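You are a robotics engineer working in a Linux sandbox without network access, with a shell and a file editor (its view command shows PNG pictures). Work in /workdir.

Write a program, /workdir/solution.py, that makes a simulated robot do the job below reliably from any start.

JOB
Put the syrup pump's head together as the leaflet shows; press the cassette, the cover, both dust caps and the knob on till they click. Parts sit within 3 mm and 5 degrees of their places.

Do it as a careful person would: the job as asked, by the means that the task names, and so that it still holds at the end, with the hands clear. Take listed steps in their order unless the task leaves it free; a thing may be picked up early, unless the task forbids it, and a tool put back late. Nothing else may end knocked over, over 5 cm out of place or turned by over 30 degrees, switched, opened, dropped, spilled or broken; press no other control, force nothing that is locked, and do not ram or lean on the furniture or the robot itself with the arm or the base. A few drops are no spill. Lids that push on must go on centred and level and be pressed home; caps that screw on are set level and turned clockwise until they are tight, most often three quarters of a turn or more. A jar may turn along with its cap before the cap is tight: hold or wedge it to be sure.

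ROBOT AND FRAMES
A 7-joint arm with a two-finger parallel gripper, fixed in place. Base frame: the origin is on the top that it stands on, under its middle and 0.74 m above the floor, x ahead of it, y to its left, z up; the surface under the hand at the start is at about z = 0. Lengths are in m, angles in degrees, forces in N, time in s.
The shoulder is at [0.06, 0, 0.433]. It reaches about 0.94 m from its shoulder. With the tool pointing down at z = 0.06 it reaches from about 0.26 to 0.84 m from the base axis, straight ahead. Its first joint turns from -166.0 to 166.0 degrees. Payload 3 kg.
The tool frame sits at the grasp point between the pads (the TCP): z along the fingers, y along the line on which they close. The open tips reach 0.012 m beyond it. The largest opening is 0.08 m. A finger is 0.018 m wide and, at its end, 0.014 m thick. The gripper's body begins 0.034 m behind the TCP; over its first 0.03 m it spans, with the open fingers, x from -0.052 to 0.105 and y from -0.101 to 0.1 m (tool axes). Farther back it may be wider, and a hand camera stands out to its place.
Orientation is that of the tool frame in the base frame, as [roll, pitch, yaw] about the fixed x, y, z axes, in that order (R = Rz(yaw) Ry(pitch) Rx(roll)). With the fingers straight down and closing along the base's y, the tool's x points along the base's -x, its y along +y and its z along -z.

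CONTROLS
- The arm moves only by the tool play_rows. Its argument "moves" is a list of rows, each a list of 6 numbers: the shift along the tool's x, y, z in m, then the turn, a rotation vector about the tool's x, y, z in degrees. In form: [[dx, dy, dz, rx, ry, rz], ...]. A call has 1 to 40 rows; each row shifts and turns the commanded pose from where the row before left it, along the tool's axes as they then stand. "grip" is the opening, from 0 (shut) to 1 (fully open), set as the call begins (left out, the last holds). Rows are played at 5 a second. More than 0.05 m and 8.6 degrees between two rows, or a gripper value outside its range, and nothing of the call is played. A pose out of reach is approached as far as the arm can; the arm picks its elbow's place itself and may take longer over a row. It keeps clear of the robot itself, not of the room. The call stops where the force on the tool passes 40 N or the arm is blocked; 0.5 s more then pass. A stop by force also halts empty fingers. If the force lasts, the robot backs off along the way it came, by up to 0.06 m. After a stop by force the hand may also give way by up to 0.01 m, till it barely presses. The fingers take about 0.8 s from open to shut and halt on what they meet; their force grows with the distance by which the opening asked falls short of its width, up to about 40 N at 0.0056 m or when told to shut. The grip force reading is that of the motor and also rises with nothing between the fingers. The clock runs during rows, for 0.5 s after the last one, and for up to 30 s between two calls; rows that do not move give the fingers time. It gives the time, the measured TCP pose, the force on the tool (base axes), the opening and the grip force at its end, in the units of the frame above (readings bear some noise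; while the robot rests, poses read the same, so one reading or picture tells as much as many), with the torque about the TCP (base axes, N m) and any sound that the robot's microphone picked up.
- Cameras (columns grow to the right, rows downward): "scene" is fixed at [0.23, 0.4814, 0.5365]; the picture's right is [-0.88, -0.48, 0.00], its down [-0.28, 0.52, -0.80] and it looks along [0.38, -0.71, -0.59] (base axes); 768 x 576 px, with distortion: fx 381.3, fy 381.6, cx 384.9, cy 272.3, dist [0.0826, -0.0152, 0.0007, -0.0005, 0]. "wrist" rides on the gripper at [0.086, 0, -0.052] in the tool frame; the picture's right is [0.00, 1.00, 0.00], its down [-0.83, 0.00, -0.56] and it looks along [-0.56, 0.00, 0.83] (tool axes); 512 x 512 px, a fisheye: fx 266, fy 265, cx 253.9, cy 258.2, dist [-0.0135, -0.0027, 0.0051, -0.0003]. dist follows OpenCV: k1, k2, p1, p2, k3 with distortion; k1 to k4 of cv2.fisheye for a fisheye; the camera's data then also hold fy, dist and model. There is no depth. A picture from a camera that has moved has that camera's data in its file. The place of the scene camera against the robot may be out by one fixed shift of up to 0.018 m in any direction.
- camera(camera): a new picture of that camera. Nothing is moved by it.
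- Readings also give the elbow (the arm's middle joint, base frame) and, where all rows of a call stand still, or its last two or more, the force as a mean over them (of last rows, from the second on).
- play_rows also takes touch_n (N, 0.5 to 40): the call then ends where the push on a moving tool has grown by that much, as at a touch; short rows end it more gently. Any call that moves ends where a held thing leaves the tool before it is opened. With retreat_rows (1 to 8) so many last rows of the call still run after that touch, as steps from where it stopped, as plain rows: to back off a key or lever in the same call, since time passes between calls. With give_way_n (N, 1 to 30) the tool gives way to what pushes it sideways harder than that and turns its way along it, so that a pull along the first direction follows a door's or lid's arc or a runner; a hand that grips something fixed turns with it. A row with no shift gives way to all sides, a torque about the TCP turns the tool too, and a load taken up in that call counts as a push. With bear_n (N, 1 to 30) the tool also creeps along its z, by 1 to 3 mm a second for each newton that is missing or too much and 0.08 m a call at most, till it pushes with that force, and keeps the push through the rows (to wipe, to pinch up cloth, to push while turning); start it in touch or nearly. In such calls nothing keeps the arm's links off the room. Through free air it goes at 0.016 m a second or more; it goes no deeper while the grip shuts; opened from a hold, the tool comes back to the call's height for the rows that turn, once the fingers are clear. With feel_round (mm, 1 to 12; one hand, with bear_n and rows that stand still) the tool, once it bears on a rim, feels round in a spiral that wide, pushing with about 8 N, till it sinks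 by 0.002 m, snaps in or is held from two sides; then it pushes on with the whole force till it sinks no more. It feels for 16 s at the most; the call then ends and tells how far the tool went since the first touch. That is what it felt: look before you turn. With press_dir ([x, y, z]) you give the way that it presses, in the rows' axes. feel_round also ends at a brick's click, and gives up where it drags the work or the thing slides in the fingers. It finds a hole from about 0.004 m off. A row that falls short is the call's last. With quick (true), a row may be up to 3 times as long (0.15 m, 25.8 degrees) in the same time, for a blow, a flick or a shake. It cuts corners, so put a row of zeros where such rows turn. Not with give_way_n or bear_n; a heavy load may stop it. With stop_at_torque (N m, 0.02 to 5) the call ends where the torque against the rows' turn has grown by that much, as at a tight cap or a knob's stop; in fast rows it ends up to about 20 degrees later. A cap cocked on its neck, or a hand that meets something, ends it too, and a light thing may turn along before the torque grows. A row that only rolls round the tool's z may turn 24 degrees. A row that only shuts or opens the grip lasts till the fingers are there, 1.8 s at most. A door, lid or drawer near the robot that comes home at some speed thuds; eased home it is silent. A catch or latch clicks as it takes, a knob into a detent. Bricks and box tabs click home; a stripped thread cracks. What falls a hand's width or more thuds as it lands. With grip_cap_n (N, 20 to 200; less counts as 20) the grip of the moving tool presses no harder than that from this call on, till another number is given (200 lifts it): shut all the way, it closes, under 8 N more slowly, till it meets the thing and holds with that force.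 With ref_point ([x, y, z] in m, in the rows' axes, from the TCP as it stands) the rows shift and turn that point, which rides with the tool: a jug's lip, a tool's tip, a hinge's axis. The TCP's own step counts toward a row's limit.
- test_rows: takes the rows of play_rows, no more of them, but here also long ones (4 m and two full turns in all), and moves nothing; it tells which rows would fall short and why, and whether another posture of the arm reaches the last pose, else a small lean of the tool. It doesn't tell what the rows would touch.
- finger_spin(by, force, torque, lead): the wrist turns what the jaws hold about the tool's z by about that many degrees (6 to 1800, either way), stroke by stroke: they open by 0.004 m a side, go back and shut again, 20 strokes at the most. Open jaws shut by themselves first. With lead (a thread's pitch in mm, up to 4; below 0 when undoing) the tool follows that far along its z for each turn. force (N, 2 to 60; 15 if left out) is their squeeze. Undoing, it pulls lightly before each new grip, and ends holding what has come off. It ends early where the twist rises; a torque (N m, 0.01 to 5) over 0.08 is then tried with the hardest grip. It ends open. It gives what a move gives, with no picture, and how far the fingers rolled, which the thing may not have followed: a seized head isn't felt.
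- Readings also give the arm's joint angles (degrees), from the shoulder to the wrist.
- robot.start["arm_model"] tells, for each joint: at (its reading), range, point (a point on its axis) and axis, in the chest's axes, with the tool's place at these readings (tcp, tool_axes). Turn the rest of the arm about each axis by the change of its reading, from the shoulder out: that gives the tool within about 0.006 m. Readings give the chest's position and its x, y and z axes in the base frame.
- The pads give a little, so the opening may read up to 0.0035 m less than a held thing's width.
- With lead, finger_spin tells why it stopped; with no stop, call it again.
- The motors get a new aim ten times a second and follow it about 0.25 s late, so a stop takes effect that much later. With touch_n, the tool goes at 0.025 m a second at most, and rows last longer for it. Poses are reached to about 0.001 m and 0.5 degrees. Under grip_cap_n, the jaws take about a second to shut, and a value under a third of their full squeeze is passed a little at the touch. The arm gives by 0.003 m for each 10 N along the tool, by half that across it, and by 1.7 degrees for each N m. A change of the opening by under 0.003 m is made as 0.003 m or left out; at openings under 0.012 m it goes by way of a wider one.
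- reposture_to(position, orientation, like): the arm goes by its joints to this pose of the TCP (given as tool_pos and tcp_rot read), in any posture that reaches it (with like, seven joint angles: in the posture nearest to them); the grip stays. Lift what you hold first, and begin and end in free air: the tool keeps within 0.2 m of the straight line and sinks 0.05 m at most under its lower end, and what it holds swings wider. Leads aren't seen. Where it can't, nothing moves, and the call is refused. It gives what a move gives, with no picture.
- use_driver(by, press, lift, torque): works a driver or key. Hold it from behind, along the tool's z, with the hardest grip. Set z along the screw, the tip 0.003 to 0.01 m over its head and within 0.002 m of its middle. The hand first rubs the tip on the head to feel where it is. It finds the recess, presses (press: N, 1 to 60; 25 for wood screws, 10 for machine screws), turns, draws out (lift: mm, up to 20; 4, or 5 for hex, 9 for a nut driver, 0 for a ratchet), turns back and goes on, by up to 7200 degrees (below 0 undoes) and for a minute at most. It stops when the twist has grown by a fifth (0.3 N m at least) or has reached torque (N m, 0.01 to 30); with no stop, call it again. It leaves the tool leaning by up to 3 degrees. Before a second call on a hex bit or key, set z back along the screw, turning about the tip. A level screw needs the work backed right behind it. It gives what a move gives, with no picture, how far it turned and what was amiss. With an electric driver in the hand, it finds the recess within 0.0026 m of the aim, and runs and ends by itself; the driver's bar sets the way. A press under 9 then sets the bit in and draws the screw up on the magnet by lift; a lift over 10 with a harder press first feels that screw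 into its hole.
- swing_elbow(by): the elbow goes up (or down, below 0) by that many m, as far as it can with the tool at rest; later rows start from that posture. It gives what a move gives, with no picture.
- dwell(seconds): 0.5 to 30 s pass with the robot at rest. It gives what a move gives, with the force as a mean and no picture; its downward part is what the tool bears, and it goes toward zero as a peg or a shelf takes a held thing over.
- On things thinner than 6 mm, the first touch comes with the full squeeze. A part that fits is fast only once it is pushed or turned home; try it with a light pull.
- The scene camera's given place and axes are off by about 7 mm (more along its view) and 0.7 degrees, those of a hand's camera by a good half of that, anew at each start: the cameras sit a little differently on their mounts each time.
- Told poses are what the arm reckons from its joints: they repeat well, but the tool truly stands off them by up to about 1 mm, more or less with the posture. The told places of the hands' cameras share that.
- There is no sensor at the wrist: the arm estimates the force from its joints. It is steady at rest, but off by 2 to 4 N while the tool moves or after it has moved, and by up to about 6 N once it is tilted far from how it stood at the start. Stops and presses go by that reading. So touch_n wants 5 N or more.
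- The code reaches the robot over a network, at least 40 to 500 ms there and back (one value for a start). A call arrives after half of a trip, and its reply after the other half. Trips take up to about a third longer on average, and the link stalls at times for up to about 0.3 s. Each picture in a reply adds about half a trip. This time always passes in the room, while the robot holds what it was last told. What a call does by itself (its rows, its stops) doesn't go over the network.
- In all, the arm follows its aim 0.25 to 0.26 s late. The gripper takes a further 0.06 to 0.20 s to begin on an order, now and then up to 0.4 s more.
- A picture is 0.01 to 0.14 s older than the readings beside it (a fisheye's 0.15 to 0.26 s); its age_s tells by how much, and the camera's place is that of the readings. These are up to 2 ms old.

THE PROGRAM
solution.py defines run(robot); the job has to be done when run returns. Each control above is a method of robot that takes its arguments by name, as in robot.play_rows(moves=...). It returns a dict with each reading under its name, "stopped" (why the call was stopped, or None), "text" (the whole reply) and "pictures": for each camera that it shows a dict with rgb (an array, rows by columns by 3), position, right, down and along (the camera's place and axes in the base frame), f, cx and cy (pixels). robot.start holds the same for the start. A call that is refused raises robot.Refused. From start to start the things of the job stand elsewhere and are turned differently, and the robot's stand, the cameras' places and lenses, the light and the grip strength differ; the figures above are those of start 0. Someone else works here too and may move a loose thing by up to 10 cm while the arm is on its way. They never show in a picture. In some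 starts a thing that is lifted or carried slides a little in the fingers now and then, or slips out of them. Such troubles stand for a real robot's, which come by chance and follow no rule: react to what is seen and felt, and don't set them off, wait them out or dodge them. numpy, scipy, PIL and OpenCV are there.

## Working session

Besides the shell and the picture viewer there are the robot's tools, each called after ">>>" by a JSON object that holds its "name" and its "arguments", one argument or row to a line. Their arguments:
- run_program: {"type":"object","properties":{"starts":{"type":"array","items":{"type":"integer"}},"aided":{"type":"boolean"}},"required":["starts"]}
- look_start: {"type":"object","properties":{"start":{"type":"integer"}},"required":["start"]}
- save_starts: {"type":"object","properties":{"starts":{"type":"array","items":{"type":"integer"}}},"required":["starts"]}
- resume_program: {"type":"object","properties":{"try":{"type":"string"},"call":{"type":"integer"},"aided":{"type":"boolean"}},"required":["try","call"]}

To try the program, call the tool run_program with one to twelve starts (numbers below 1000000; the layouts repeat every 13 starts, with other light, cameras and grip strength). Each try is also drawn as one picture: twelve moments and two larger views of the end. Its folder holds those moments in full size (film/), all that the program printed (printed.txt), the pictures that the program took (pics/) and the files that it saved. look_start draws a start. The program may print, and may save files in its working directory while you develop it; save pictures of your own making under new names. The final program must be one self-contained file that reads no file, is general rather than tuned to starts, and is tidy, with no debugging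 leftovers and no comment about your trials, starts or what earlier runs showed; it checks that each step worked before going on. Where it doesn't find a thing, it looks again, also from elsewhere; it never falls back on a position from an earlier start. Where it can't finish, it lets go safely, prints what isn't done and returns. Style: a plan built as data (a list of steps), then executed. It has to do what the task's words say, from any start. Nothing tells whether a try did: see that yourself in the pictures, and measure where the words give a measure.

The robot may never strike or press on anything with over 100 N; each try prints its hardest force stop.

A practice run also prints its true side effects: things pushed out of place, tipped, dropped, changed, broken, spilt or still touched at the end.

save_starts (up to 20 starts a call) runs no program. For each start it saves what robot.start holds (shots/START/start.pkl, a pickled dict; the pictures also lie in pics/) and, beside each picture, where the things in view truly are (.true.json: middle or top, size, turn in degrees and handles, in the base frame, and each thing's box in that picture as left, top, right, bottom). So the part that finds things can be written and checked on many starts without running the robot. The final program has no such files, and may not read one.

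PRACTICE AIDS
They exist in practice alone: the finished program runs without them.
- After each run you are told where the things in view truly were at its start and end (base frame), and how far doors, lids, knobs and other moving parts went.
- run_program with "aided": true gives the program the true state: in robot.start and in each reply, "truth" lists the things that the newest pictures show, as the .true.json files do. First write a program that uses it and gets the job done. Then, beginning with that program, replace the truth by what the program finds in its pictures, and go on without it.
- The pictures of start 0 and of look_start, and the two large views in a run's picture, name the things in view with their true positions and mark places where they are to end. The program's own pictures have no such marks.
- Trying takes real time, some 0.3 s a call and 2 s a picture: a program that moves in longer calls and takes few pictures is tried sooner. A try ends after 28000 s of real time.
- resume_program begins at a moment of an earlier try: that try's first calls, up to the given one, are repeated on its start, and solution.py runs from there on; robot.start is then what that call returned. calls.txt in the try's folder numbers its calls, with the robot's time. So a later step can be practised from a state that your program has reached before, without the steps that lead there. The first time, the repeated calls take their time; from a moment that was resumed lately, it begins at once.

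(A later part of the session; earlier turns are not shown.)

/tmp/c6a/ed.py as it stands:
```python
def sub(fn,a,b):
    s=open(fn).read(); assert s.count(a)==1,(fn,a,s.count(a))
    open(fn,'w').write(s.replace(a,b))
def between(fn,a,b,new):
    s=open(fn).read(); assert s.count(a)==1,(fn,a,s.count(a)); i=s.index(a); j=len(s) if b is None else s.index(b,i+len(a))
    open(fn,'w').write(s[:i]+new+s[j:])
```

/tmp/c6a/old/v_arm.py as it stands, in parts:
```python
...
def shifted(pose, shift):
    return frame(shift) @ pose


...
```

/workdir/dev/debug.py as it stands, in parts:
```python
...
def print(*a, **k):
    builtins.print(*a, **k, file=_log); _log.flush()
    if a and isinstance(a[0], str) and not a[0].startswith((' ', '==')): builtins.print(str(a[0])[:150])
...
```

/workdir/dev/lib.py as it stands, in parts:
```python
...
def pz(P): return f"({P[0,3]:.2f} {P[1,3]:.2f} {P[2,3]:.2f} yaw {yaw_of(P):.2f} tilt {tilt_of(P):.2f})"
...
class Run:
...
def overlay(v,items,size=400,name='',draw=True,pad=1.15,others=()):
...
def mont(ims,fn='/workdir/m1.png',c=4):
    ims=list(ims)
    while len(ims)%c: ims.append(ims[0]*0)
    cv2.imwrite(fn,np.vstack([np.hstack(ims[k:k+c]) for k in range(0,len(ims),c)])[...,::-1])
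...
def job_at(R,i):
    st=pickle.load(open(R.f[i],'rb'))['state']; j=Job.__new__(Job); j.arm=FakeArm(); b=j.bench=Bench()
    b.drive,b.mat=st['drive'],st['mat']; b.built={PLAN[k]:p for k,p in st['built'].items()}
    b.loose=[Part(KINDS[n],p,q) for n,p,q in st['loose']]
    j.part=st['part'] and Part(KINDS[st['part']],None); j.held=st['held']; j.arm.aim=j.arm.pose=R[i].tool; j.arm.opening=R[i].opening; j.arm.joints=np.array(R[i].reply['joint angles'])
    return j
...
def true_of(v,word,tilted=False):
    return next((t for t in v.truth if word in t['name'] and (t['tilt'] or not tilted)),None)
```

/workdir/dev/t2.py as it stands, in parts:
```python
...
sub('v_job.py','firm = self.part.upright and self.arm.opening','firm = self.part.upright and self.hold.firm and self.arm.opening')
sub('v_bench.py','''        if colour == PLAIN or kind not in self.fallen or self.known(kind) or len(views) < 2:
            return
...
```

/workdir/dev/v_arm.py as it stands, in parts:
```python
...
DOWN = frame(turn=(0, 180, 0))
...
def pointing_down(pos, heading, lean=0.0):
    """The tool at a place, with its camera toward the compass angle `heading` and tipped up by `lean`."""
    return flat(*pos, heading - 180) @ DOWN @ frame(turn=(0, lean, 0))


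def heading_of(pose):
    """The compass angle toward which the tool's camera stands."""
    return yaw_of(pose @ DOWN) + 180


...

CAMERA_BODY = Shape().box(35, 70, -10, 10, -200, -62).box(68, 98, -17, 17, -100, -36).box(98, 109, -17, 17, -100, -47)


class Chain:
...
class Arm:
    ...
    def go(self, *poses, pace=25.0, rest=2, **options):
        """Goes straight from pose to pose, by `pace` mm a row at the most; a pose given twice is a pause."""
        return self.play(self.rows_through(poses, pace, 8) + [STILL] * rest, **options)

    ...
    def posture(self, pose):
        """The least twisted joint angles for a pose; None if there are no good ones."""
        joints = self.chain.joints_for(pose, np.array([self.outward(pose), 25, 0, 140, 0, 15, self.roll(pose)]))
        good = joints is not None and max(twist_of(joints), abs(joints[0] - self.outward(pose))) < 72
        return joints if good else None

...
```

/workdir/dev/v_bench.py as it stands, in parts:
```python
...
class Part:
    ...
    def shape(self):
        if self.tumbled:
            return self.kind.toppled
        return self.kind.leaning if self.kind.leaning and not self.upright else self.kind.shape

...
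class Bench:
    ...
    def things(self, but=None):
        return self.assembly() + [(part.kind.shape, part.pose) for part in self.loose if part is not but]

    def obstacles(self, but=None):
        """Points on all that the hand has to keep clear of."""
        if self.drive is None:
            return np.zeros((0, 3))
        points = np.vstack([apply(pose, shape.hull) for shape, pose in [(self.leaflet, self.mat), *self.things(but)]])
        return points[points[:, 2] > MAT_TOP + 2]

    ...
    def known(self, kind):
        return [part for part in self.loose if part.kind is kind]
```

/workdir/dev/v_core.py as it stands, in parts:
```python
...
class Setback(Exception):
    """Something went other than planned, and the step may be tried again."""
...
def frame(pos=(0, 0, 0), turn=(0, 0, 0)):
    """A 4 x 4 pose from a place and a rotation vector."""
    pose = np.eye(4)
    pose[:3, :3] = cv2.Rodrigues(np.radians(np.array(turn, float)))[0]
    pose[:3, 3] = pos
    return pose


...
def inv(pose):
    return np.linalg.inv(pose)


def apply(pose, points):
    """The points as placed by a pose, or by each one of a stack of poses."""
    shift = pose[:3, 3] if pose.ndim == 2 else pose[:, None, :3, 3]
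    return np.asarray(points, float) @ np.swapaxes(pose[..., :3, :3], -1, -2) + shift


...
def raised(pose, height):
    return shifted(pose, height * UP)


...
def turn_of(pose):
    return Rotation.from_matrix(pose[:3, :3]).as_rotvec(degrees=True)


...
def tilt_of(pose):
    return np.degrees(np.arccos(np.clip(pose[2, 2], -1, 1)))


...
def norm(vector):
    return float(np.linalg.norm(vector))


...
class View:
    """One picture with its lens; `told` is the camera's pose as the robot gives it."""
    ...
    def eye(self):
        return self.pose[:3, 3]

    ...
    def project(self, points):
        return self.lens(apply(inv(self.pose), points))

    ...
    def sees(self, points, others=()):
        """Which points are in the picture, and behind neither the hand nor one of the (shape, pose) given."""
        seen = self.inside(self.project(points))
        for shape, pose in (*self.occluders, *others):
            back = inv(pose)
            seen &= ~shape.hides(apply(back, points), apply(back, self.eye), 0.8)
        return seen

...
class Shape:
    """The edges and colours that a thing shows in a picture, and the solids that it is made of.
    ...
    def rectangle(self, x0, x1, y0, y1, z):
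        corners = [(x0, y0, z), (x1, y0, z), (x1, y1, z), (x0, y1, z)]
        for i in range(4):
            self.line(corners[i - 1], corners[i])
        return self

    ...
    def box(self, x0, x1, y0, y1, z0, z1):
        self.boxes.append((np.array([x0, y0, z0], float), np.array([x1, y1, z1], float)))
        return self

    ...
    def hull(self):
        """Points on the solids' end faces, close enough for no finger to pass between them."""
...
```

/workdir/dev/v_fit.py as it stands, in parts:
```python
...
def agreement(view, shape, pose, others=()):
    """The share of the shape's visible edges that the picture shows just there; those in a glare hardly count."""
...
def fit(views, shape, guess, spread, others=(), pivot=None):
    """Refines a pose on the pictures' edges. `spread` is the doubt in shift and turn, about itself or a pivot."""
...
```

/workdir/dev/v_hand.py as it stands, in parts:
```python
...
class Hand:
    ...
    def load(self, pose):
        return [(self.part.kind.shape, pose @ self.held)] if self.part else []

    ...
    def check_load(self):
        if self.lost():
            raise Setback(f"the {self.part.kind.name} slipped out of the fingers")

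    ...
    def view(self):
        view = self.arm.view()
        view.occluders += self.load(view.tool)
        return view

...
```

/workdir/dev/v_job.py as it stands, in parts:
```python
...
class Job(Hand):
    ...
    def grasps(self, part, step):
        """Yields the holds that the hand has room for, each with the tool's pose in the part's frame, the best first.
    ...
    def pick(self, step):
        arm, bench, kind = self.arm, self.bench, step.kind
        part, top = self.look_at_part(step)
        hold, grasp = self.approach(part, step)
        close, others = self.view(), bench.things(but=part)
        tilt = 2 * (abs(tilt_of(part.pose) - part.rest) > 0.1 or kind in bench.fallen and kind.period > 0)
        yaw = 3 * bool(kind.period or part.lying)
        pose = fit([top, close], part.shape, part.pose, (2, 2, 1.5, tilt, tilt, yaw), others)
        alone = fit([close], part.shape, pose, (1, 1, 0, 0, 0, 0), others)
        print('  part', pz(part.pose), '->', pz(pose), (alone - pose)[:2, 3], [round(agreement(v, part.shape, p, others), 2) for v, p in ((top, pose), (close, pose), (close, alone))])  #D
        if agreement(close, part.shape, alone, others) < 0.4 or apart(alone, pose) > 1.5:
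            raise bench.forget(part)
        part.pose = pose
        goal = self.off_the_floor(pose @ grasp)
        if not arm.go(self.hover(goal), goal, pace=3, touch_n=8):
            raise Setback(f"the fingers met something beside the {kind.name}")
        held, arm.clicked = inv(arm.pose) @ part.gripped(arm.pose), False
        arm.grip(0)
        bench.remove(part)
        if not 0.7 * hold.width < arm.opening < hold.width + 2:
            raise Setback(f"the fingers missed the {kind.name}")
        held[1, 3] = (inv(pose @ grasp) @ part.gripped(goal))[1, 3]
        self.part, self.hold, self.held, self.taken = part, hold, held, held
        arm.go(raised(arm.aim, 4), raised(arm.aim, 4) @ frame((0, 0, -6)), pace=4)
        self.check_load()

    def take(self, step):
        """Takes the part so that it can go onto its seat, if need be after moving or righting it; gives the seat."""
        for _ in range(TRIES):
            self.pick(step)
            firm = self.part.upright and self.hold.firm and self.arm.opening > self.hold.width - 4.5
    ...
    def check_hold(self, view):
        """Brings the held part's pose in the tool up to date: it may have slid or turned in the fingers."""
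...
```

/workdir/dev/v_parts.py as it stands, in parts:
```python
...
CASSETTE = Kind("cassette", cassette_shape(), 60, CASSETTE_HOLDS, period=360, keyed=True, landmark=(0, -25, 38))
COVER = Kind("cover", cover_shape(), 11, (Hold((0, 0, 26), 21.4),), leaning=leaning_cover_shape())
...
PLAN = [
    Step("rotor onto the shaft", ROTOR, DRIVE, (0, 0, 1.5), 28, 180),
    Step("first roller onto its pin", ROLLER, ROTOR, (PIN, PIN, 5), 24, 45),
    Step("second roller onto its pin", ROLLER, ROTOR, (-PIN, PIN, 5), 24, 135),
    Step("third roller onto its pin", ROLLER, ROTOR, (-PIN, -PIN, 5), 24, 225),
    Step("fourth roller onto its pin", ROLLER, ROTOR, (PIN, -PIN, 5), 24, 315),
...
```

```bash
cd /workdir/dev; cat v_core.py | sed -n 1,324p
```

```text
"""Puts the syrup pump's head together in the leaflet's order.

The hand camera finds each part and its seat by laying outline models over its pictures. PLAN lists the
steps and Job carries them out. Lengths are in mm and angles in degrees; only the robot's calls use metres.
"""
import copy
import re
from contextlib import suppress
from dataclasses import dataclass
from functools import cached_property, lru_cache, partial
from heapq import heappop, heappush
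from itertools import compress, islice, product

import cv2
import numpy as np
from scipy.optimize import least_squares
from scipy.spatial.transform import Rotation


class Setback(Exception):
    """Something went other than planned, and the step may be tried again."""


class Halt(Setback):
    """It isn't safe to go on."""


# ---------------------------------------------------------------- frames

UP = np.array([0.0, 0.0, 1.0])


def frame(pos=(0, 0, 0), turn=(0, 0, 0)):
    """A 4 x 4 pose from a place and a rotation vector."""
    pose = np.eye(4)
    pose[:3, :3] = cv2.Rodrigues(np.radians(np.array(turn, float)))[0]
    pose[:3, 3] = pos
    return pose


def flat(x=0.0, y=0.0, z=0.0, yaw=0.0):
    return frame((x, y, z), (0, 0, yaw))


def inv(pose):
    return np.linalg.inv(pose)


def apply(pose, points):
    """The points as placed by a pose, or by each one of a stack of poses."""
    shift = pose[:3, 3] if pose.ndim == 2 else pose[:, None, :3, 3]
    return np.asarray(points, float) @ np.swapaxes(pose[..., :3, :3], -1, -2) + shift


def shifted(pose, shift):
    return frame(shift) @ pose


def raised(pose, height):
    return shifted(pose, height * UP)


def turned(pose, turn):
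    """The pose turned about its own origin, by a rotation vector in the base's axes."""
    return frame(pose[:3, 3], turn) @ frame(-pose[:3, 3]) @ pose


def turn_of(pose):
    return Rotation.from_matrix(pose[:3, :3]).as_rotvec(degrees=True)


def yaw_of(pose):
    return np.degrees(np.arctan2(pose[1, 0] - pose[0, 1], pose[0, 0] + pose[1, 1]))


def tilt_of(pose):
    return np.degrees(np.arccos(np.clip(pose[2, 2], -1, 1)))


def toward(angle):
    return np.array([np.cos(np.radians(angle)), np.sin(np.radians(angle)), 0.0])


def wrap(angle, period=360.0):
    return (angle + period / 2) % period - period / 2


def norm(vector):
    return float(np.linalg.norm(vector))


def apart(a, b):
    """The level distance between two poses."""
    return norm(a[:2, 3] - b[:2, 3])


def mix(a, b, share):
    return a + share * (b - a)


def square_of_shifts(half, step):
    line = np.arange(-round(half / step), round(half / step) + 1) * step
    x, y = np.meshgrid(line, line)
    return np.c_[x.ravel(), y.ravel(), np.zeros(x.size)]


def disc_of_shifts(radius, step):
    shifts = square_of_shifts(radius, step)
    return shifts[np.linalg.norm(shifts, axis=1) <= radius + step / 2]


# ---------------------------------------------------------------- pictures

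PLAIN, GREEN, RED, YELLOW, BLUE = range(5)


class View:
    """One picture with its lens; `told` is the camera's pose as the robot gives it."""

    def __init__(self, picture):
        self.rgb = np.asarray(picture["rgb"])
        self.image = cv2.GaussianBlur(self.rgb.astype(np.float32), (0, 0), 0.6)
        self.focal = np.array([picture["f"], picture.get("fy", picture["f"])])
        self.centre = np.array([picture["cx"], picture["cy"]])
        self.dist = np.array(picture.get("dist", np.zeros(5)), float)
        self.fisheye = picture.get("model") == "fisheye"
        u, _, vt = np.linalg.svd(np.column_stack([picture[k] for k in ("right", "down", "along")]))
        self.told = frame(1000 * np.array(picture["position"]))
        self.told[:3, :3] = u @ vt
        self.pose, self.tool, self.occluders, self.contrasts = self.told, None, [], {}

    @property
    def eye(self):
        return self.pose[:3, 3]

    @cached_property
    def colours(self):
        r, g, b = np.moveaxis(np.log(self.image + 8), 2, 0)
        red, blue = r - g, b - g
        tests = [red > 0.45, (blue < -0.45) & (red > -0.08), (blue > 0.1) & (blue - red > 0.28), red + blue < -0.26]
        return np.select(tests, [RED, YELLOW, BLUE, GREEN], PLAIN)

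    def blur_for(self, grain, point):
        """The blur in pixels that suits a search in steps of `grain` near the point."""
        return max(0.8, round(1.5 * grain * self.focal[0] / norm(point - self.eye)) / 2.5)

    def contrast(self, blur):
        """The colour gradients' tensor (xx, xy, yy) per pixel, relative to the local brightness."""
        if blur not in self.contrasts:
            soft = cv2.GaussianBlur(self.image, (0, 0), blur)
            level = 8 * (cv2.blur(soft.mean(2), (7, 7)) + 40)[..., None] * 1.3 / np.hypot(blur, 1)
            gx, gy = cv2.Sobel(soft, cv2.CV_32F, 1, 0) / level, cv2.Sobel(soft, cv2.CV_32F, 0, 1) / level
            self.contrasts[blur] = np.dstack([(gx * gx).sum(2), (gx * gy).sum(2), (gy * gy).sum(2)])
        return self.contrasts[blur]

    def lens(self, points):
        """Pixels of points that are given in the camera's own axes."""
        xy, z, k = points[..., :2], points[..., 2:], self.dist
        r = np.maximum(np.linalg.norm(xy, axis=-1, keepdims=True), 1e-9)
        if self.fisheye:
            t = np.arctan2(r, z)
            s = t * t
            bent = t * (1 + s * (k[0] + s * (k[1] + s * (k[2] + s * k[3]))))
        else:
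            t = np.minimum(r / np.maximum(z, 1e-6), 2.0)
            s = t * t
            bent = t * (1 + s * (k[0] + s * (k[1] + s * k[4])))
        return self.centre + self.focal * xy * bent / r

    def project(self, points):
        return self.lens(apply(inv(self.pose), points))

    def inside(self, pixels):
        height, width = self.rgb.shape[:2]
        u, v = pixels[..., 0], pixels[..., 1]
        ok = (u > 4) & (u < width - 5) & (v > 4) & (v < height - 5)
        if self.fisheye:
            ok &= np.linalg.norm((pixels - self.centre) / self.focal, axis=-1) < 1.03
        return ok

    def sees(self, points, others=()):
        """Which points are in the picture, and behind neither the hand nor one of the (shape, pose) given."""
        seen = self.inside(self.project(points))
        for shape, pose in (*self.occluders, *others):
            back = inv(pose)
            seen &= ~shape.hides(apply(back, points), apply(back, self.eye), 0.8)
        return seen

    @staticmethod
    def sample(pixels, image):
        pixels = pixels.astype(np.float32)
        return cv2.remap(image, pixels[..., 0], pixels[..., 1], cv2.INTER_LINEAR, borderMode=cv2.BORDER_REPLICATE)

    def colour_at(self, points):
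        """The colour class that the picture shows at each point; -1 outside it."""
        pixels = self.project(points)
        inside = self.inside(pixels)
        u, v = np.moveaxis(np.rint(pixels * inside[..., None]).astype(int), -1, 0)
        return np.where(inside, self.colours[v, u], -1)


# ---------------------------------------------------------------- outline models

class Shape:
    """The edges and colours that a thing shows in a picture, and the solids that it is made of.

    `spacing` is that of its edge points, and `shows` the share of them that a good picture bears out.
    """

    def __init__(self, spacing=1.0, shows=1.0):
        self.spacing, self.shows = spacing, shows
        self.points, self.tangents, self.strokes = np.zeros((0, 3)), np.zeros((0, 3)), np.zeros(0)
        self.spots, self.tints = np.zeros((0, 3)), np.zeros(0, int)
        self.flanks, self.cylinders, self.boxes = [], [], []

    def edge(self, points, tangents, stroke=0.0):
        """A step in colour, or the middle of a dark stroke that wide."""
        self.points = np.vstack([self.points, points])
        self.tangents = np.vstack([self.tangents, np.broadcast_to(tangents, points.shape)])
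        self.strokes = np.r_[self.strokes, np.full(len(points), stroke)]
        return self

    def ring(self, x, y, z, radius, start=0, end=360, count=None):
        count = count or max(8, int(np.radians(end - start) * radius / self.spacing))
        a = np.radians(start + (end - start) * (np.arange(count) + 0.5) / count)
        c, s = np.cos(a), np.sin(a)
        return self.edge(np.c_[x + radius * c, y + radius * s, np.full(count, z)], np.c_[-s, c, 0 * c])

    def oval(self, x, y, half_x, half_y, stroke):
        a = np.linspace(0, 2 * np.pi, int(2.5 * (half_x + half_y) / self.spacing), endpoint=False)
        c, s = np.cos(a), np.sin(a)
        return self.edge(np.c_[x + half_x * c, y + half_y * s, 0 * c], np.c_[-s * half_x / half_y, c, 0 * c], stroke)

    def line(self, a, b, stroke=0.0):
        a, b = np.array(a, float), np.array(b, float)
        count = max(3, int(norm(b - a) / self.spacing))
        along = 0.08 + 0.84 * (np.arange(count)[:, None] + 0.5) / count
        return self.edge(a + along * (b - a), (b - a) / norm(b - a), stroke)

    def rectangle(self, x0, x1, y0, y1, z):
        corners = [(x0, y0, z), (x1, y0, z), (x1, y1, z), (x0, y1, z)]
        for i in range(4):
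            self.line(corners[i - 1], corners[i])
        return self

    def flank(self, x, y, radius, z0, z1):
        """The two side outlines of an upright cylinder."""
        self.flanks.append((x, y, radius, z0, z1))
        return self

    def tint(self, colour, x, y, z, radius, count=4):
        """Spots on a circle that have this colour."""
        spots = [np.array([x, y, z]) + radius * toward(360 * k / count) for k in range(count)]
        self.spots, self.tints = np.vstack([self.spots, spots]), np.r_[self.tints, [colour] * count]
        return self

    def cylinder(self, x, y, radius, z0, z1):
        self.cylinders.append((x, y, radius, z0, z1))
        return self

    def box(self, x0, x1, y0, y1, z0, z1):
        self.boxes.append((np.array([x0, y0, z0], float), np.array([x1, y1, z1], float)))
        return self

    def carrying(self, riders):
        """This shape together with round things, each given as (shape, place), that sit on it."""
        whole = copy.deepcopy(self)
        for shape, (dx, dy, dz) in riders:
            whole.edge(shape.points + (dx, dy, dz), shape.tangents)
            whole.flanks += [(x + dx, y + dy, r, z0 + dz, z1 + dz) for x, y, r, z0, z1 in shape.flanks]
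            whole.cylinders += [(x + dx, y + dy, r, z0 + dz, z1 + dz) for x, y, r, z0, z1 in shape.cylinders]
        return whole

    @cached_property
    def hull(self):
        """Points on the solids' end faces, close enough for no finger to pass between them."""
        points = []
        for x, y, radius, *ends in self.cylinders:
            for r in np.arange(radius, 0, -9):
                angles = np.linspace(0, 360, 6 + int(r), endpoint=False)
                points += [np.array([x, y, z]) + r * toward(a) for a in angles for z in ends]
        for near, far in self.boxes:
            xs, ys = (np.linspace(a, b, 2 + int((b - a) / 10)) for a, b in zip(near[:2], far[:2]))
            points += [(x, y, z) for x in xs for y in ys for z in (near[2], far[2])]
        return np.array(points)

    def hides(self, points, eye, margin=0.0):
        """Which of the points lie behind a solid, seen from the eye (all in the shape's frame)."""
        ray = eye - points
        ray = np.where(np.abs(ray) < 1e-9, 1e-9, ray)
        hidden = np.zeros(len(points), bool)
        for x, y, radius, z0, z1 in self.cylinders:
            t0, t1 = (z0 - margin - points[:, 2]) / ray[:, 2], (z1 + margin - points[:, 2]) / ray[:, 2]
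            low, high = np.maximum(np.minimum(t0, t1), 0), np.minimum(np.maximum(t0, t1), 1)
            off = points[:, :2] - (x, y)
            t = np.clip(-(off * ray[:, :2]).sum(1) / (ray[:, :2] ** 2).sum(1), low, high)
            hidden |= (low < high) & (np.linalg.norm(off + t[:, None] * ray[:, :2], axis=1) < radius + margin)
        for near, far in self.boxes:
            t0, t1 = (near - margin - points) / ray, (far + margin - points) / ray
            hidden |= np.maximum(np.minimum(t0, t1).max(1), 0) < np.minimum(np.maximum(t0, t1).min(1), 1)
        return hidden

    def lowest(self, pose):
        return apply(pose, self.hull)[:, 2].min()

    def strikes(self, pose, points, margin):
        """Whether the shape, let down from above to this pose, would come that near to one of the points."""
        back = inv(pose)
        return bool(self.hides(apply(back, points), apply(back, pose[:3, 3] - 1e6 * UP), margin).any())

    def outline(self, eye):
        """Points, tangents and stroke widths of the edges that face the eye."""
        points, tangents, strokes = [self.points], [self.tangents], [self.strokes]
        for x, y, radius, z0, z1 in self.flanks:
            heights = np.linspace(z0, z1, max(3, round((z1 - z0) / self.spacing)))[:, None] * UP
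            away = eye[:2] - (x, y)
            spread = np.arccos(min(1.0, radius / max(norm(away), 1e-6)))
            for angle in np.degrees(np.arctan2(away[1], away[0]) + np.array([-spread, spread])):
                points.append(heights + (x, y, 0) + radius * toward(angle))
                tangents.append(np.tile(UP, (len(heights), 1)))
                strokes.append(np.zeros(len(heights)))
        points = np.vstack(points)
        seen = ~self.hides(points, eye, -0.25)
        return points[seen], np.vstack(tangents)[seen], np.concatenate(strokes)[seen]
```

```bash
cd /workdir/dev; grep -n -B12 -A3 "  held.*0.08" ../runs/040*/log.txt | cut -c1-200; cat debug.py | head -70
```

```text
461-  base (479.81 -94.29 72.30 yaw -176.02 tilt 0.00) -> (479.50 -94.84 72.85 yaw -175.87 tilt 0.00) 1.0
462-  way 4 to (476.45 -44.48 166.49 yaw -175.90 tilt 29.60)
463-   . t494.6 p[413.5 -30.3 167. ] e[0. 0. 0.] r[0. 0. 0.] F[ 1.2  0.4 -1.6] o19.2 J[-58, 16, 44, 151, 11, 38, -142]
464-  swung [ -59.   16.   44.  151.   11.   38. -142.] 
465-   . t495.9 p[428.5 -39.4 197.2] e[0. 0. 0.] r[0. 0. 0.] F[ 0.5  0.6 -1.3] o19.2 J[-38, 11, 28, 144, 7, 51, -157]
466-  swung [ -39.   11.   28.  144.    7.   51. -157.] 
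467-   . t497.7 p[476.6 -44.6 256.3] e[0. 0. 0.] r[0. 0. 0.] F[1.1 0.  0.3] o19.2 J[-3, 11, -2, 131, -4, 68, -186]
468-  swung [  -3.   11.   -2.  131.   -4.   68. -186.] 
469-   . t498.8 p[476.8 -44.2 166.7] e[0. 0. 0.] r[0. 0. 0.] F[1.8 1.  0.4] o19.2 J[-4, 22, -1, 131, -4, 56, -185]
470-  swung [  -3.   22.   -2.  131.   -4.   56. -185.] 
471-   view 73 [tube cassette in tool [11.  42.2 10.6] tilt 34]
472-  base (479.62 -94.39 72.60 yaw -175.80 tilt 0.00) [0.99, 0.93]
473:  held [-0.01 -0.08 -0.11] [ 0.02 -0.19  0.03] 0.08 0.08 kept
474-   . t501.1 p[477.5 -44.1 158. ] e[1.  0.  3.4] r[-0.4  0.5 -0.1] F[ 1.1  2.2 10.6] o18.9 J[-3, 24, -1, 130, -5, 56, -184]
475-   . t502.5 p[477.  -43.8 156.6] e[1.2 0.3 4.3] r[-0.7  0.2  0.5] F[ 2.1  2.9 13.2] o18.9 J[-3, 24, -1, 131, -5, 55, -185]
476-   . t503.9 p[477.4 -44.4 156. ] e[ 1.9 -0.1  5.1] r[-0.7  0.2  0.4] F[ 2.6  1.9 14.7] o18.9 J[-4, 24, -1, 131, -5, 55, -185]
--
674-   . t707.3 p[284.8  69.   35.5] e[-0.4  0.2 -0.8] r[ 0.3  0.1 -0.1] F[ 1.6  1.2 -1.6] o13.6 J[23, 38, -6, 168, -8, -22, -188]
675-   . t708.8 p[284.5  68.9  51. ] e[-0.7  0.1 -0.3] r[ 0.3  0.1 -0.1] F[ 1.7  0.8 -1.2] o13.6 J[24, 34, -7, 170, -8, -19, -188]
676-  way 1 to (407.34 -74.11 170.14 yaw -175.85 tilt 5.10)
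677-   . t710.8 p[407.2 -73.9 170.1] e[0. 0. 0.] r[0. 0. 0.] F[ 0.9  0.9 -0.8] o13.6 J[-8, 6, -4, 160, -4, 18, -192]
678-  swung [ -11.    6.   -1.  160.   -4.   18. -192.] 
679-   view 98 [red dust cap in tool [0.4 0.  7.1] tilt 2]
680-  base (479.03 -93.98 72.14 yaw -175.68 tilt 0.00) -> (479.04 -93.93 71.26 yaw -175.89 tilt 0.00) 0.87
681-  way 1 to (506.31 -40.79 151.15 yaw -176.06 tilt 5.10)
682-   . t712.5 p[506.4 -40.5 151.1] e[0. 0. 0.] r[0. 0. 0.] F[0.1 0.1 1.5] o13.6 J[-5, 19, 0, 143, -2, 23, -187]
683-  swung [  -4.   19.   -1.  143.   -1.   23. -188.] 
684-   view 99 [red dust cap in tool [0.3 0.4 8.1] tilt 1]
685-  base (478.94 -93.82 71.77 yaw -175.92 tilt 0.00) [0.78, 0.91]
686:  held [ 0.   -0.08  0.23] [0. 0. 0.] 1.0 1.0 kept
687-   . t714.3 p[506.3 -40.5 140.7] e[0.1 0.3 0.3] r[-0.   0.1 -0.2] F[0.4 0.6 1.9] o13.6 J[-5, 21, 0, 142, -2, 22, -187]
688-   view 100 [red dust cap in tool [0.4 0.5 7.7] tilt 1]
689-   . t717.6 p[506.9 -40.7 126.5] e[0.7 0.1 3.1] r[ 0.   0.  -0.2] F[ 4.3  1.  -0.2] o13.6 J[-5, 23, 0, 142, -3, 20, -186] heard: snap stopped in row 13: the force on the tool changed by as much as


import pickle, time, sys
import builtins
_log = open('log.txt', 'w')
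def print(*a, **k):
    builtins.print(*a, **k, file=_log); _log.flush()
    if a and isinstance(a[0], str) and not a[0].startswith((' ', '==')): builtins.print(str(a[0])[:150])
_n = [0]; _tag = ['prep']
def tag(t): _tag[0] = ''.join(t.split()[:2]); print('==', t)
np.set_printoptions(precision=2, suppress=True, linewidth=190)
def pz(P): return f"({P[0,3]:.2f} {P[1,3]:.2f} {P[2,3]:.2f} yaw {yaw_of(P):.2f} tilt {tilt_of(P):.2f})"
_view = Arm.view
def _dview(self, camera='wrist'):
    r = self.robot.camera(camera=camera)
    class R:
        def camera(s, camera): return r
    rob = self.robot; self.robot = R()
    try: v = _view(self, camera)
    finally: self.robot = rob
    job = _job[0]
    state = dict(drive=job.bench.drive, mat=job.bench.mat, built={PLAN.index(s): p for s, p in job.bench.built.items()},
                 loose=[(p.kind.name, p.pose, p.quality) for p in job.bench.loose], held=job.held, part=job.part and job.part.kind.name)
    pickle.dump(dict(pic=r['pictures'][camera], reply={k: x for k, x in self.reply.items() if k not in ('pictures', 'truth', 'arm_model')},
                     truth=r.get('truth'), corr=self.mount_error, off=self.told_offset, state=state), open(f'v{_n[0]:03d}_{_tag[0]}.pkl', 'wb'))
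    near = [t for t in r.get('truth') or [] if job.part and norm(np.array(t['centre']) * 1000 - self.pose[:3, 3]) < 60 and 'drive' not in t['name']]
    print(f'   view {_n[0]}', *[f"[{t['name']} in tool {apply(inv(self.pose), np.array(t['centre']) * 1000).round(1)} tilt {t.get('tilt')}]" for t in near if job.part.kind.name in t['name'] or job.part.kind.name.split()[0] in t['name']][:1])
    _n[0] += 1
    return v
Arm.view = _dview
_note = Arm.note
def _dnote(self, reply, aim=None):
    self.reply = reply
    _note(self, reply, aim)
    known = ('clock', 'tool_pos', 'tcp_rot', 'force', 'ft_torque', 'opening', 'gripper_force', 'joint angles', 'elbow', 'joints allow', 'chest ', 'truth', 'mean force', 'stops so far')
    extra = [l for l in reply['text'].splitlines() if not l.startswith(known)]
    e = (self.pose[:3, 3] - aim[:3, 3]) if aim is not None else np.zeros(3)
    r = turn_of(self.pose @ inv(aim)) if aim is not None else np.zeros(3)
    print(f"   . t{reply['clock']} p{self.pose[:3,3]} e{e.round(1)} r{r.round(1)} F{self.force} o{self.opening:.1f} J{np.round(self.joints).astype(int).tolist()}", *extra)
Arm.note = _dnote
_job = [None]
_init = Hand.__init__
def _dinit(self, robot): _job[0] = self; _init(self, robot)
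Hand.__init__ = _dinit
```

```bash
cd /workdir/dev; cp -r . /tmp/bak_dev 2>/dev/null; mkdir -p old/c10a; cp v_*.py old/c10a/; python3 - <<'E'
from ed import *
between('v_job.py','    def check_hold(self, view):','    # ------------------------------------------------------------ putting it on','''    def check_hold(self, view):
        """Brings the held part's pose in the tool up to date: it may have slid or turned in the fingers."""
        kind, guess = self.part.kind, view.tool @ self.taken
        pads = pointing_down(apply(view.tool, (0, 0, 6)), heading_of(view.tool))
        doubt = np.array((0.5, 1, 1.5, 1, 1, 2) if kind.period else (0, 1, 1.5, 0, 0, 0))
        view.occluders = view.occluders[:1]

        def fits(drops, turns):
            for drop, turn in product(drops, turns):
                start = pads @ frame(turn=(0, turn, 0)) @ inv(pads) @ raised(guess, -drop)
                pose = fit([view], kind.shape, start, doubt + (0, 0, 0, 0, 2 * bool(turn), 0), pivot=pads)
                shown = agreement(view, kind.shape, pose)
                yield shown - 0.12 * bool(drop) - 0.2 * bool(turn) - 0.005 * min(abs(turn), 10), shown, pose

        kept, *slid = fits(range(0, 11, 2), (0, -5, 5, -10, 10))
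        _, shown, pose = max([kept, *(option for option in slid if option[1] > 0.7)], key=lambda option: option[0])
        print('  held', (inv(pads) @ pose @ inv(guess) @ pads)[:3, 3], turn_of(inv(pads) @ pose @ inv(guess) @ pads), round(kept[1], 2), round(shown, 2), 'kept' if pose is kept[2] else 'SLID')  #D
        if shown < 0.35:
            pose = max(fits(range(0, 10, 3), range(-48, 49, 3)), key=lambda option: option[0])[2]
            print('  askew in hand', (inv(pads) @ pose @ inv(guess) @ pads)[:3, 3], turn_of(inv(pads) @ pose @ inv(guess) @ pads), agreement(view, kind.shape, pose))  #D
        self.held = inv(view.tool) @ pose
        if shown < 0.35:
            raise Setback(f"the {kind.name} has turned in the fingers")

''')
E
sed -n '/def check_hold/,/putting it on/p' v_job.py | head -5; cat ed.py; cat > t.py <<'E'
from lib import *
import time
R=Run('/workdir/runs/040_start130')
j=job_at(R,73); j.taken=j.held; v=R[73]; v.occluders=v.occluders+[(CASSETTE.shape,v.tool@j.held)]
t=time.time()
try: j.check_hold(v)
except Setback as e: print(e)
print(time.time()-t, true_of(v,'cassette'))
p=v.tool@j.held; print(pz(p), apply(p,(0,-8,25)))
mont([overlay(v,[(CASSETTE.shape,p)],600)],c=1)
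E
python3 t.py
```

```text
    def check_hold(self, view):
        """Brings the held part's pose in the tool up to date: it may have slid or turned in the fingers."""
        kind, guess = self.part.kind, view.tool @ self.taken
        pads = pointing_down(apply(view.tool, (0, 0, 6)), heading_of(view.tool))
        doubt = np.array((0.5, 1, 1.5, 1, 1, 2) if kind.period else (0, 1, 1.5, 0, 0, 0))
def sub(fn,a,b):
    s=open(fn).read(); assert s.count(a)==1,(fn,a,s.count(a))
    open(fn,'w').write(s.replace(a,b))
def between(fn,a,b,new):
    s=open(fn).read(); assert s.count(a)==1,(fn,a,s.count(a)); i=s.index(a); j=len(s) if b is None else s.index(b,i+len(a))
    open(fn,'w').write(s[:i]+new+s[j:])
  held [-0.01 -0.08 -0.11] [ 0.02 -0.19  0.03] 0.08 0.08 kept
  askew in hand [ 6.11 -0.25  7.02] [ 2.13 42.63 -1.21] 0.8333333333333334
the cassette has turned in the fingers
2.386976718902588 {'name': 'tube cassette', 'centre': [0.484, -0.086, 0.152], 'size': [0.128, 0.104, 0.05], 'yaw': -176.0, 'tilt': 34, 'foot_top_z': [0.094, 0.21]}
(507.27 -91.09 132.41 yaw -174.72 tilt 42.68) [489.65 -85.33 150.99]
```

View /workdir/m1.png

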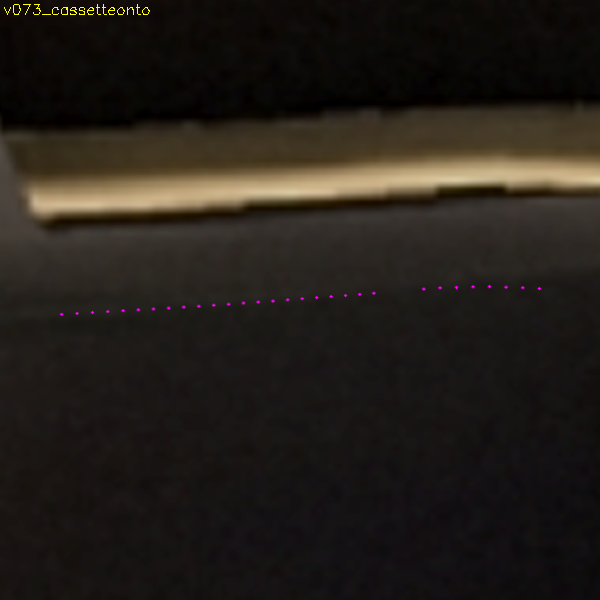

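```bash
cd /workdir/dev; cat > t.py <<'E'
from lib import *
ims=[]
for s in (0,3,7,12):
    st=pickle.load(open(f'/workdir/shots/{s}/start.pkl','rb')); v=View(st['pictures']['scene'])
    im=(255*(v.rgb/255.)**0.6).astype(np.uint8).copy()
    for z,c in ((100,(255,0,255)),(70,(0,255,255))):
        pts=Shape(6).rectangle(-143,143,-160,160,z).points
        for p in v.project(pts): cv2.circle(im,(int(p[0]),int(p[1])),1,c,-1)
    ims.append(im)
mont(ims,c=2)
E
python3 t.py
```

```text
(no output)
```

View /workdir/m1.png

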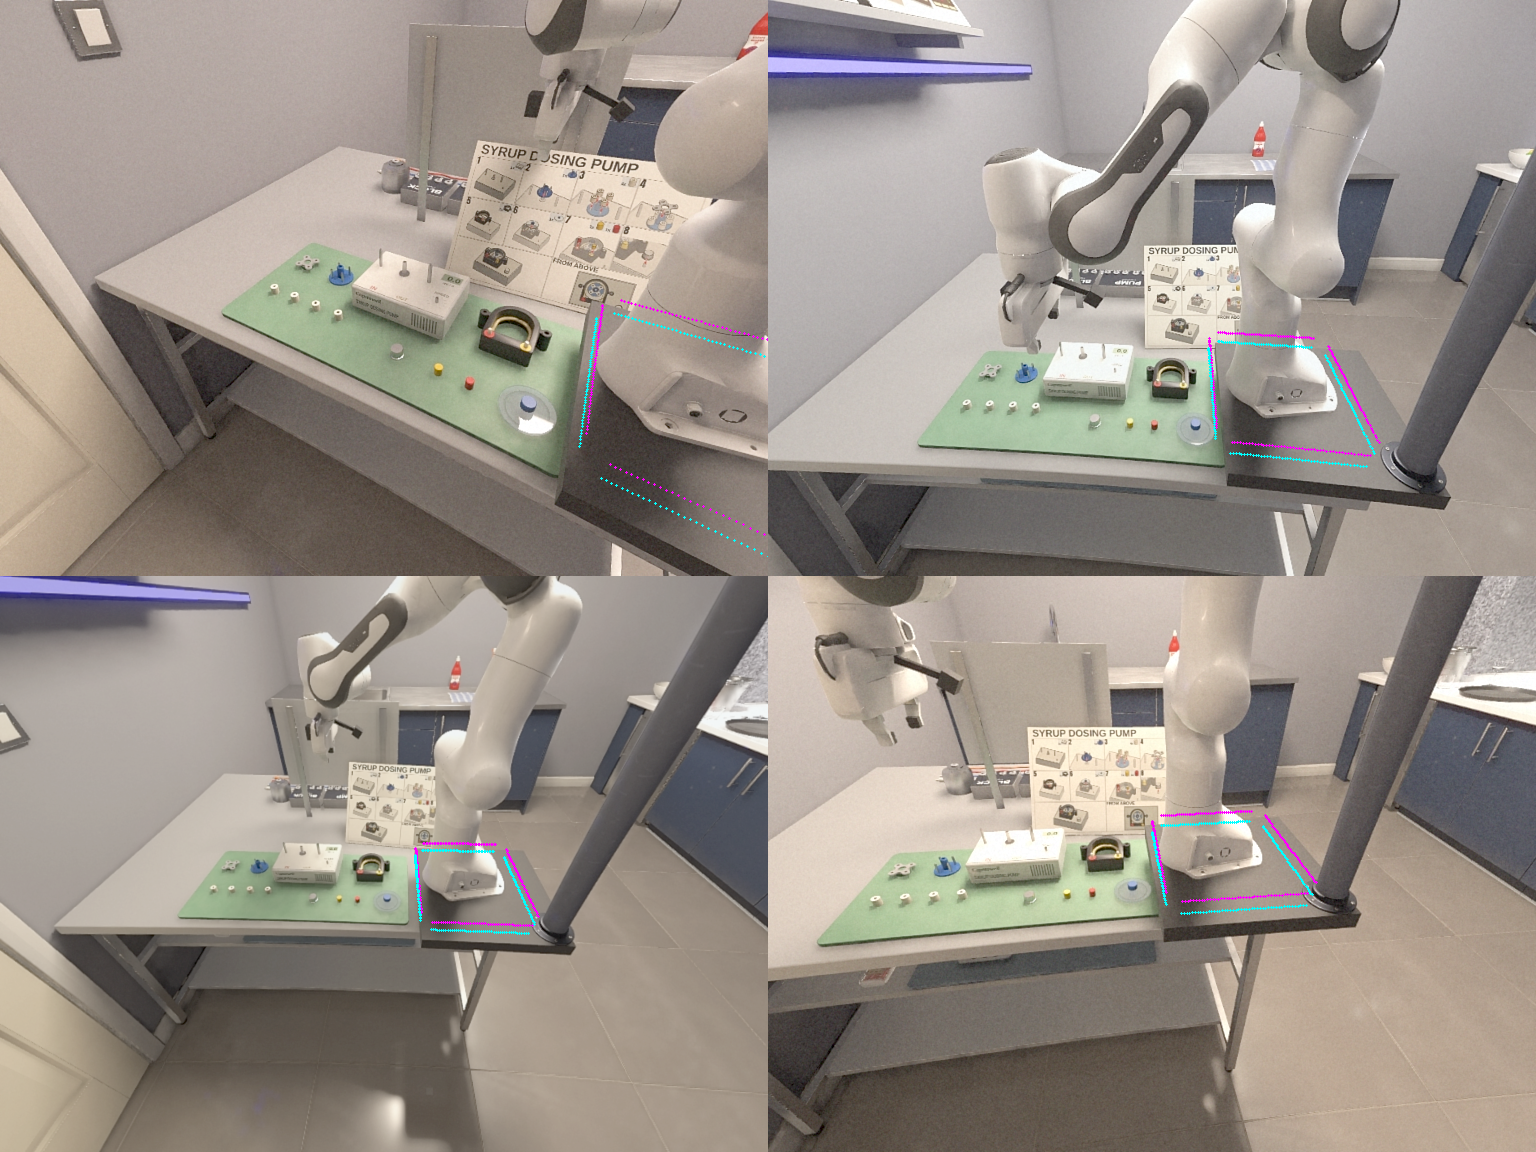

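```bash
cd /workdir/dev; cat > t.py <<'E'
from lib import *
R=Run('/workdir/runs/040_start130')
ims=[]; 
edge=np.array([(143,y,100) for y in range(-130,271,10)],float)
c=[(R[i].sees(edge).sum(),i) for i in range(10,len(R),1) if R[i].fisheye and R[i].eye[0]<330]
c.sort(reverse=True); used=[]
for n,i in c:
    v=R[i]
    if any(norm(v.eye-e)<50 for e in used): continue
    used.append(v.eye)
    im=cv2.resize((255*(v.rgb/255.)**0.5).astype(np.uint8),None,fx=1.5,fy=1.5,interpolation=cv2.INTER_CUBIC)
    for x,z,col in ((143,100,(255,0,255)),(143,70,(0,255,255))):
        pts=np.array([(x,y,z) for y in range(-130,271,10)],float)
        for p in v.project(pts[v.sees(pts)]): cv2.circle(im,(int(p[0]*1.5+.25),int(p[1]*1.5+.25)),1,col,-1)
    cv2.putText(im,f"{i} {v.eye.round()}",(3,14),0,0.5,(255,255,0),1)
    ims.append(im)
    if len(ims)==4: break
mont(ims,c=2)
E
python3 t.py
```

```text
(no output)
```

View /workdir/m1.png

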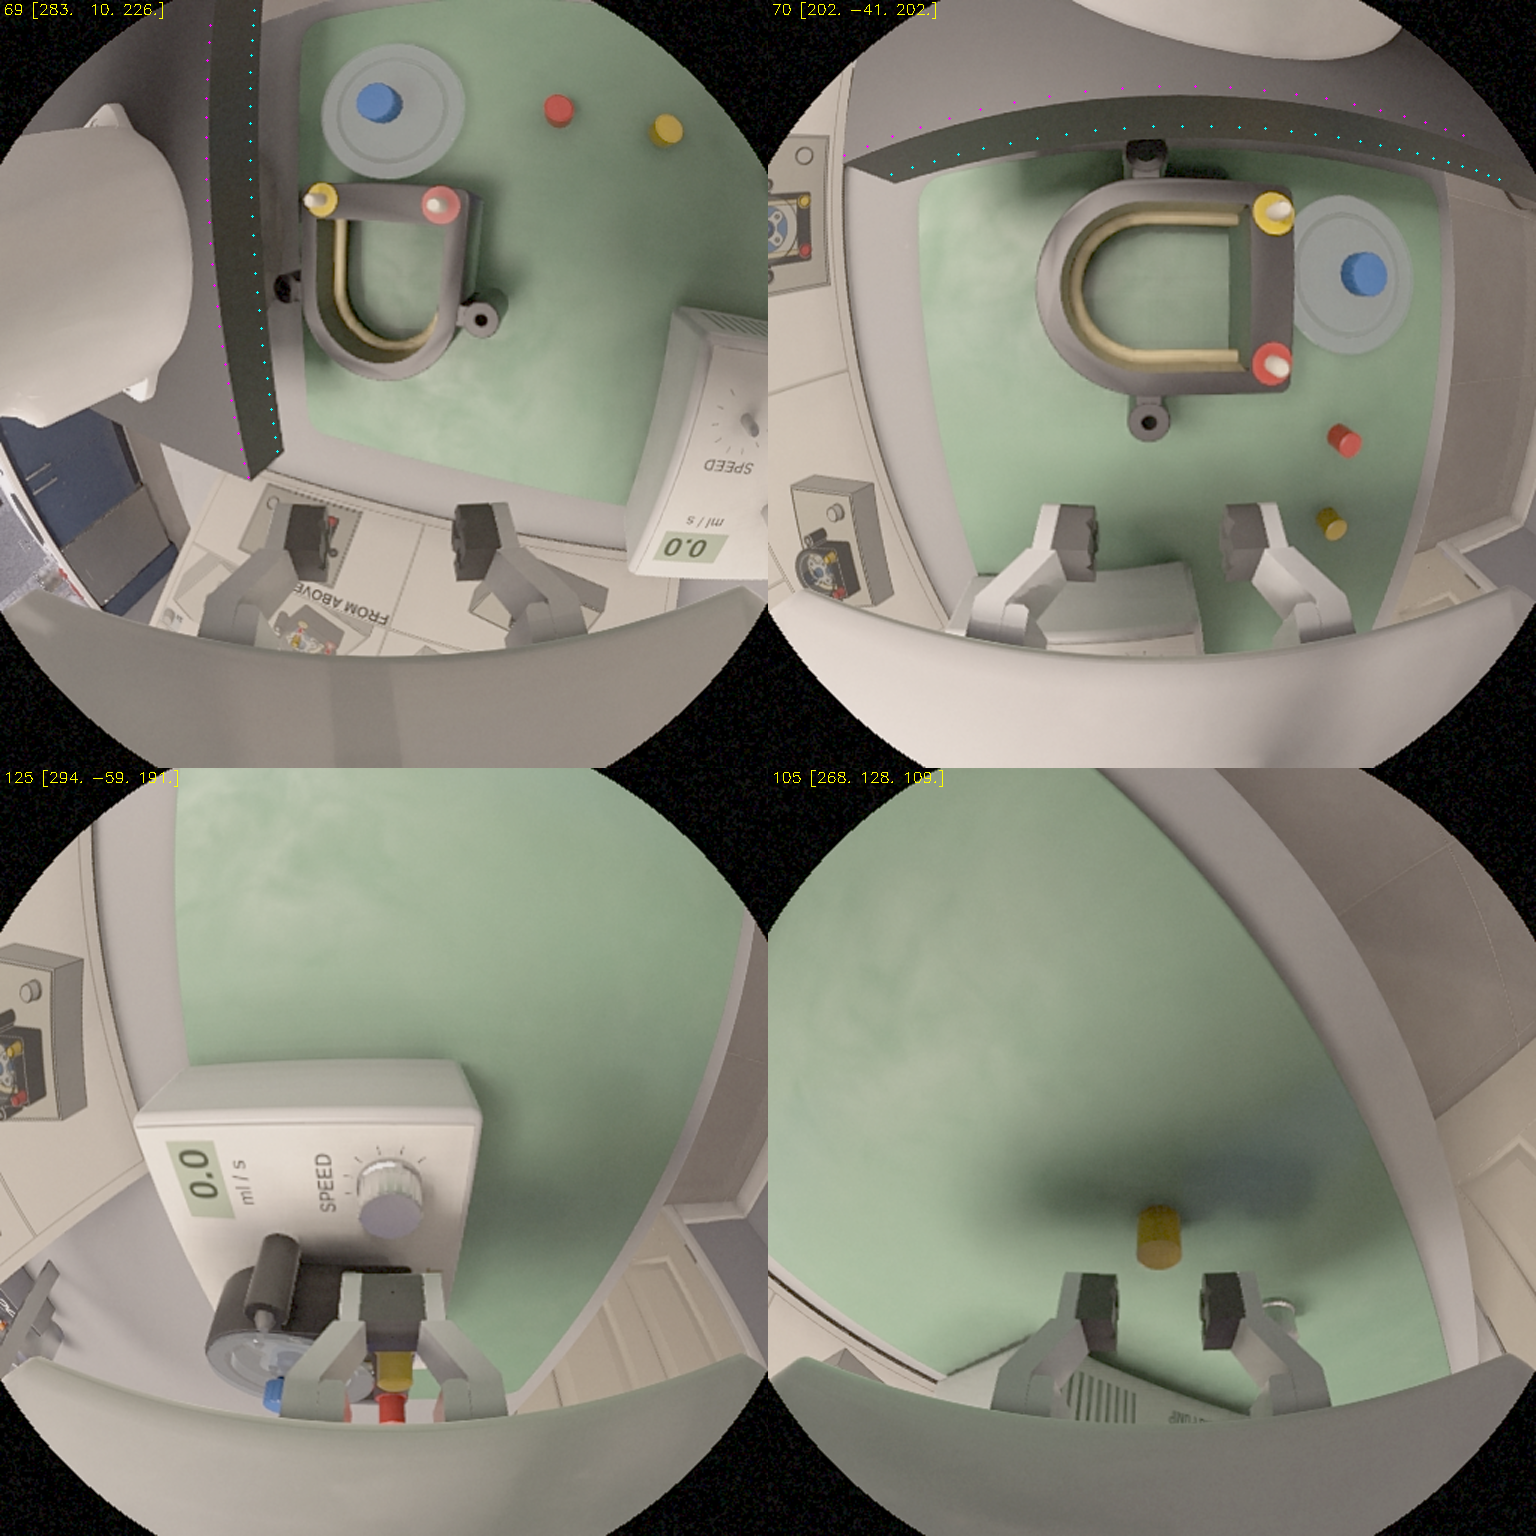

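```bash
cd /workdir/dev; python3 - <<'E'
from ed import *
sub('v_arm.py','''CAMERA_BODY = Shape().box(35, 70, -10, 10, -200, -62).box(68, 98, -17, 17, -100, -36).box(98, 109, -17, 17, -100, -47)
''','''CAMERA_BODY = Shape().box(35, 70, -10, 10, -200, -62).box(68, 98, -17, 17, -100, -36).box(98, 109, -17, 17, -100, -47)
FOOT_PLATE = Shape().box(106, 145.5, -130, 270, 70, 100)    # the front of the robot's own plate, over the bench
''')
sub('v_bench.py','''        if self.drive is None:
            return np.zeros((0, 3))
        points = np.vstack([apply(pose, shape.hull) for shape, pose in [(self.leaflet, self.mat), *self.things(but)]])
''','''        things = [] if self.drive is None else [(self.leaflet, self.mat), *self.things(but)]
        points = np.vstack([FOOT_PLATE.hull, *(apply(pose, shape.hull) for shape, pose in things)])
''')
sub('v_job.py','''        arm.go(raised(arm.aim, 4), raised(arm.aim, 4) @ frame((0, 0, -6)), pace=4)
        self.check_load()
''','''        arm.go(raised(arm.aim, 4), raised(arm.aim, 4) @ frame((0, 0, -6)), pace=4)
        under_plate = FOOT_PLATE.hull[:, 0].max() + 8 - apply(arm.aim @ held, kind.shape.hull)[:, 0].min()
        if under_plate > 0:
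            print('  under plate', under_plate)  #D
            arm.go(shifted(arm.aim, (under_plate, 0, 0)), pace=4)
        self.check_load()
''')
E
cat > t.py <<'E'
from lib import *
import lib
for path in sorted(glob.glob('/workdir/runs/0[23]*')):
    R=Run(path); ks=[i for i in sorted(R.f) if 'coveronto' in R.f[i]]
    if len(ks)<2: continue
    try: j=job_at(R,ks[1])
    except Exception as e: continue
    parts=j.bench.known(COVER)
    if not parts or parts[0].pose[0,3]>215: continue
    part=parts[0]; out=[]
    for on in (1,0):
        h=FOOT_PLATE.hull.copy()
        if not on: FOOT_PLATE.__dict__['hull']=h-(500,0,0)
        gs=list(islice(j.grasps(part,PLAN[7]),20)); FOOT_PLATE.__dict__['hull']=h
        ok=[(round(heading_of(part.pose@g)),round(tilt_of(part.pose@g@DOWN))) for _,g in gs if j.arm.posture(part.pose@g) is not None]
        out.append((len(ok),ok[:3]))
    print(path[-12:],part.pose[:2,3].round(),*out)
E
timeout 550 python3 t.py
```

```text
022_start112 [208.  71.] (15, [(14, 20), (359, 20), (344, 20)]) (20, [(29, 20), (14, 20), (44, 20)])
023_start106 [210.  16.] (15, [(1, 20), (16, 20), (1, 25)]) (15, [(1, 20), (16, 20), (331, 25)])
027_start115 [212.  53.] (16, [(16, 20), (16, 25), (1, 20)]) (20, [(16, 20), (31, 20), (16, 25)])
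028_start104 [196.  71.] (19, [(14, 25), (359, 20), (359, 25)]) (17, [(29, 25), (14, 25), (44, 25)])
028_start107 [198.  62.] (18, [(359, 20), (14, 25), (359, 25)]) (15, [(29, 25), (29, 30), (29, 20)])
028_start110 [ 208. -131.] (19, [(315, 10), (330, 10), (315, 15)]) (20, [(315, 10), (135, 10), (330, 10)])
028_start112 [207.  71.] (15, [(14, 20), (359, 20), (14, 25)]) (20, [(29, 20), (14, 20), (44, 20)])
028_start113 [ 209. -131.] (19, [(315, 10), (330, 10), (315, 5)]) (20, [(135, 10), (315, 10), (330, 10)])
032_start125 [207.  72.] (15, [(14, 20), (359, 20), (344, 20)]) (20, [(29, 20), (14, 20), (44, 20)])
034_start127 [195.  71.] (19, [(359, 20), (14, 25), (359, 25)]) (18, [(29, 25), (14, 25), (44, 25)])
035_start125 [207.  72.] (15, [(14, 20), (359, 20), (14, 25)]) (20, [(29, 20), (14, 20), (44, 20)])
036_start118 [202.  55.] (18, [(15, 25), (0, 25), (15, 30)]) (18, [(15, 25), (30, 25), (0, 25)])
036_start126 [ 209. -132.] (18, [(315, 10), (330, 10), (315, 5)]) (20, [(135, 10), (315, 10), (330, 10)])
036_start128 [214.  53.] (15, [(16, 20), (1, 20), (346, 20)]) (20, [(16, 20), (31, 20), (1, 20)])
037_start129 [188.  11.] (7, [(360, 25), (360, 25), (360, 25)]) (8, [(360, 25), (15, 25), (360, 25)])
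```

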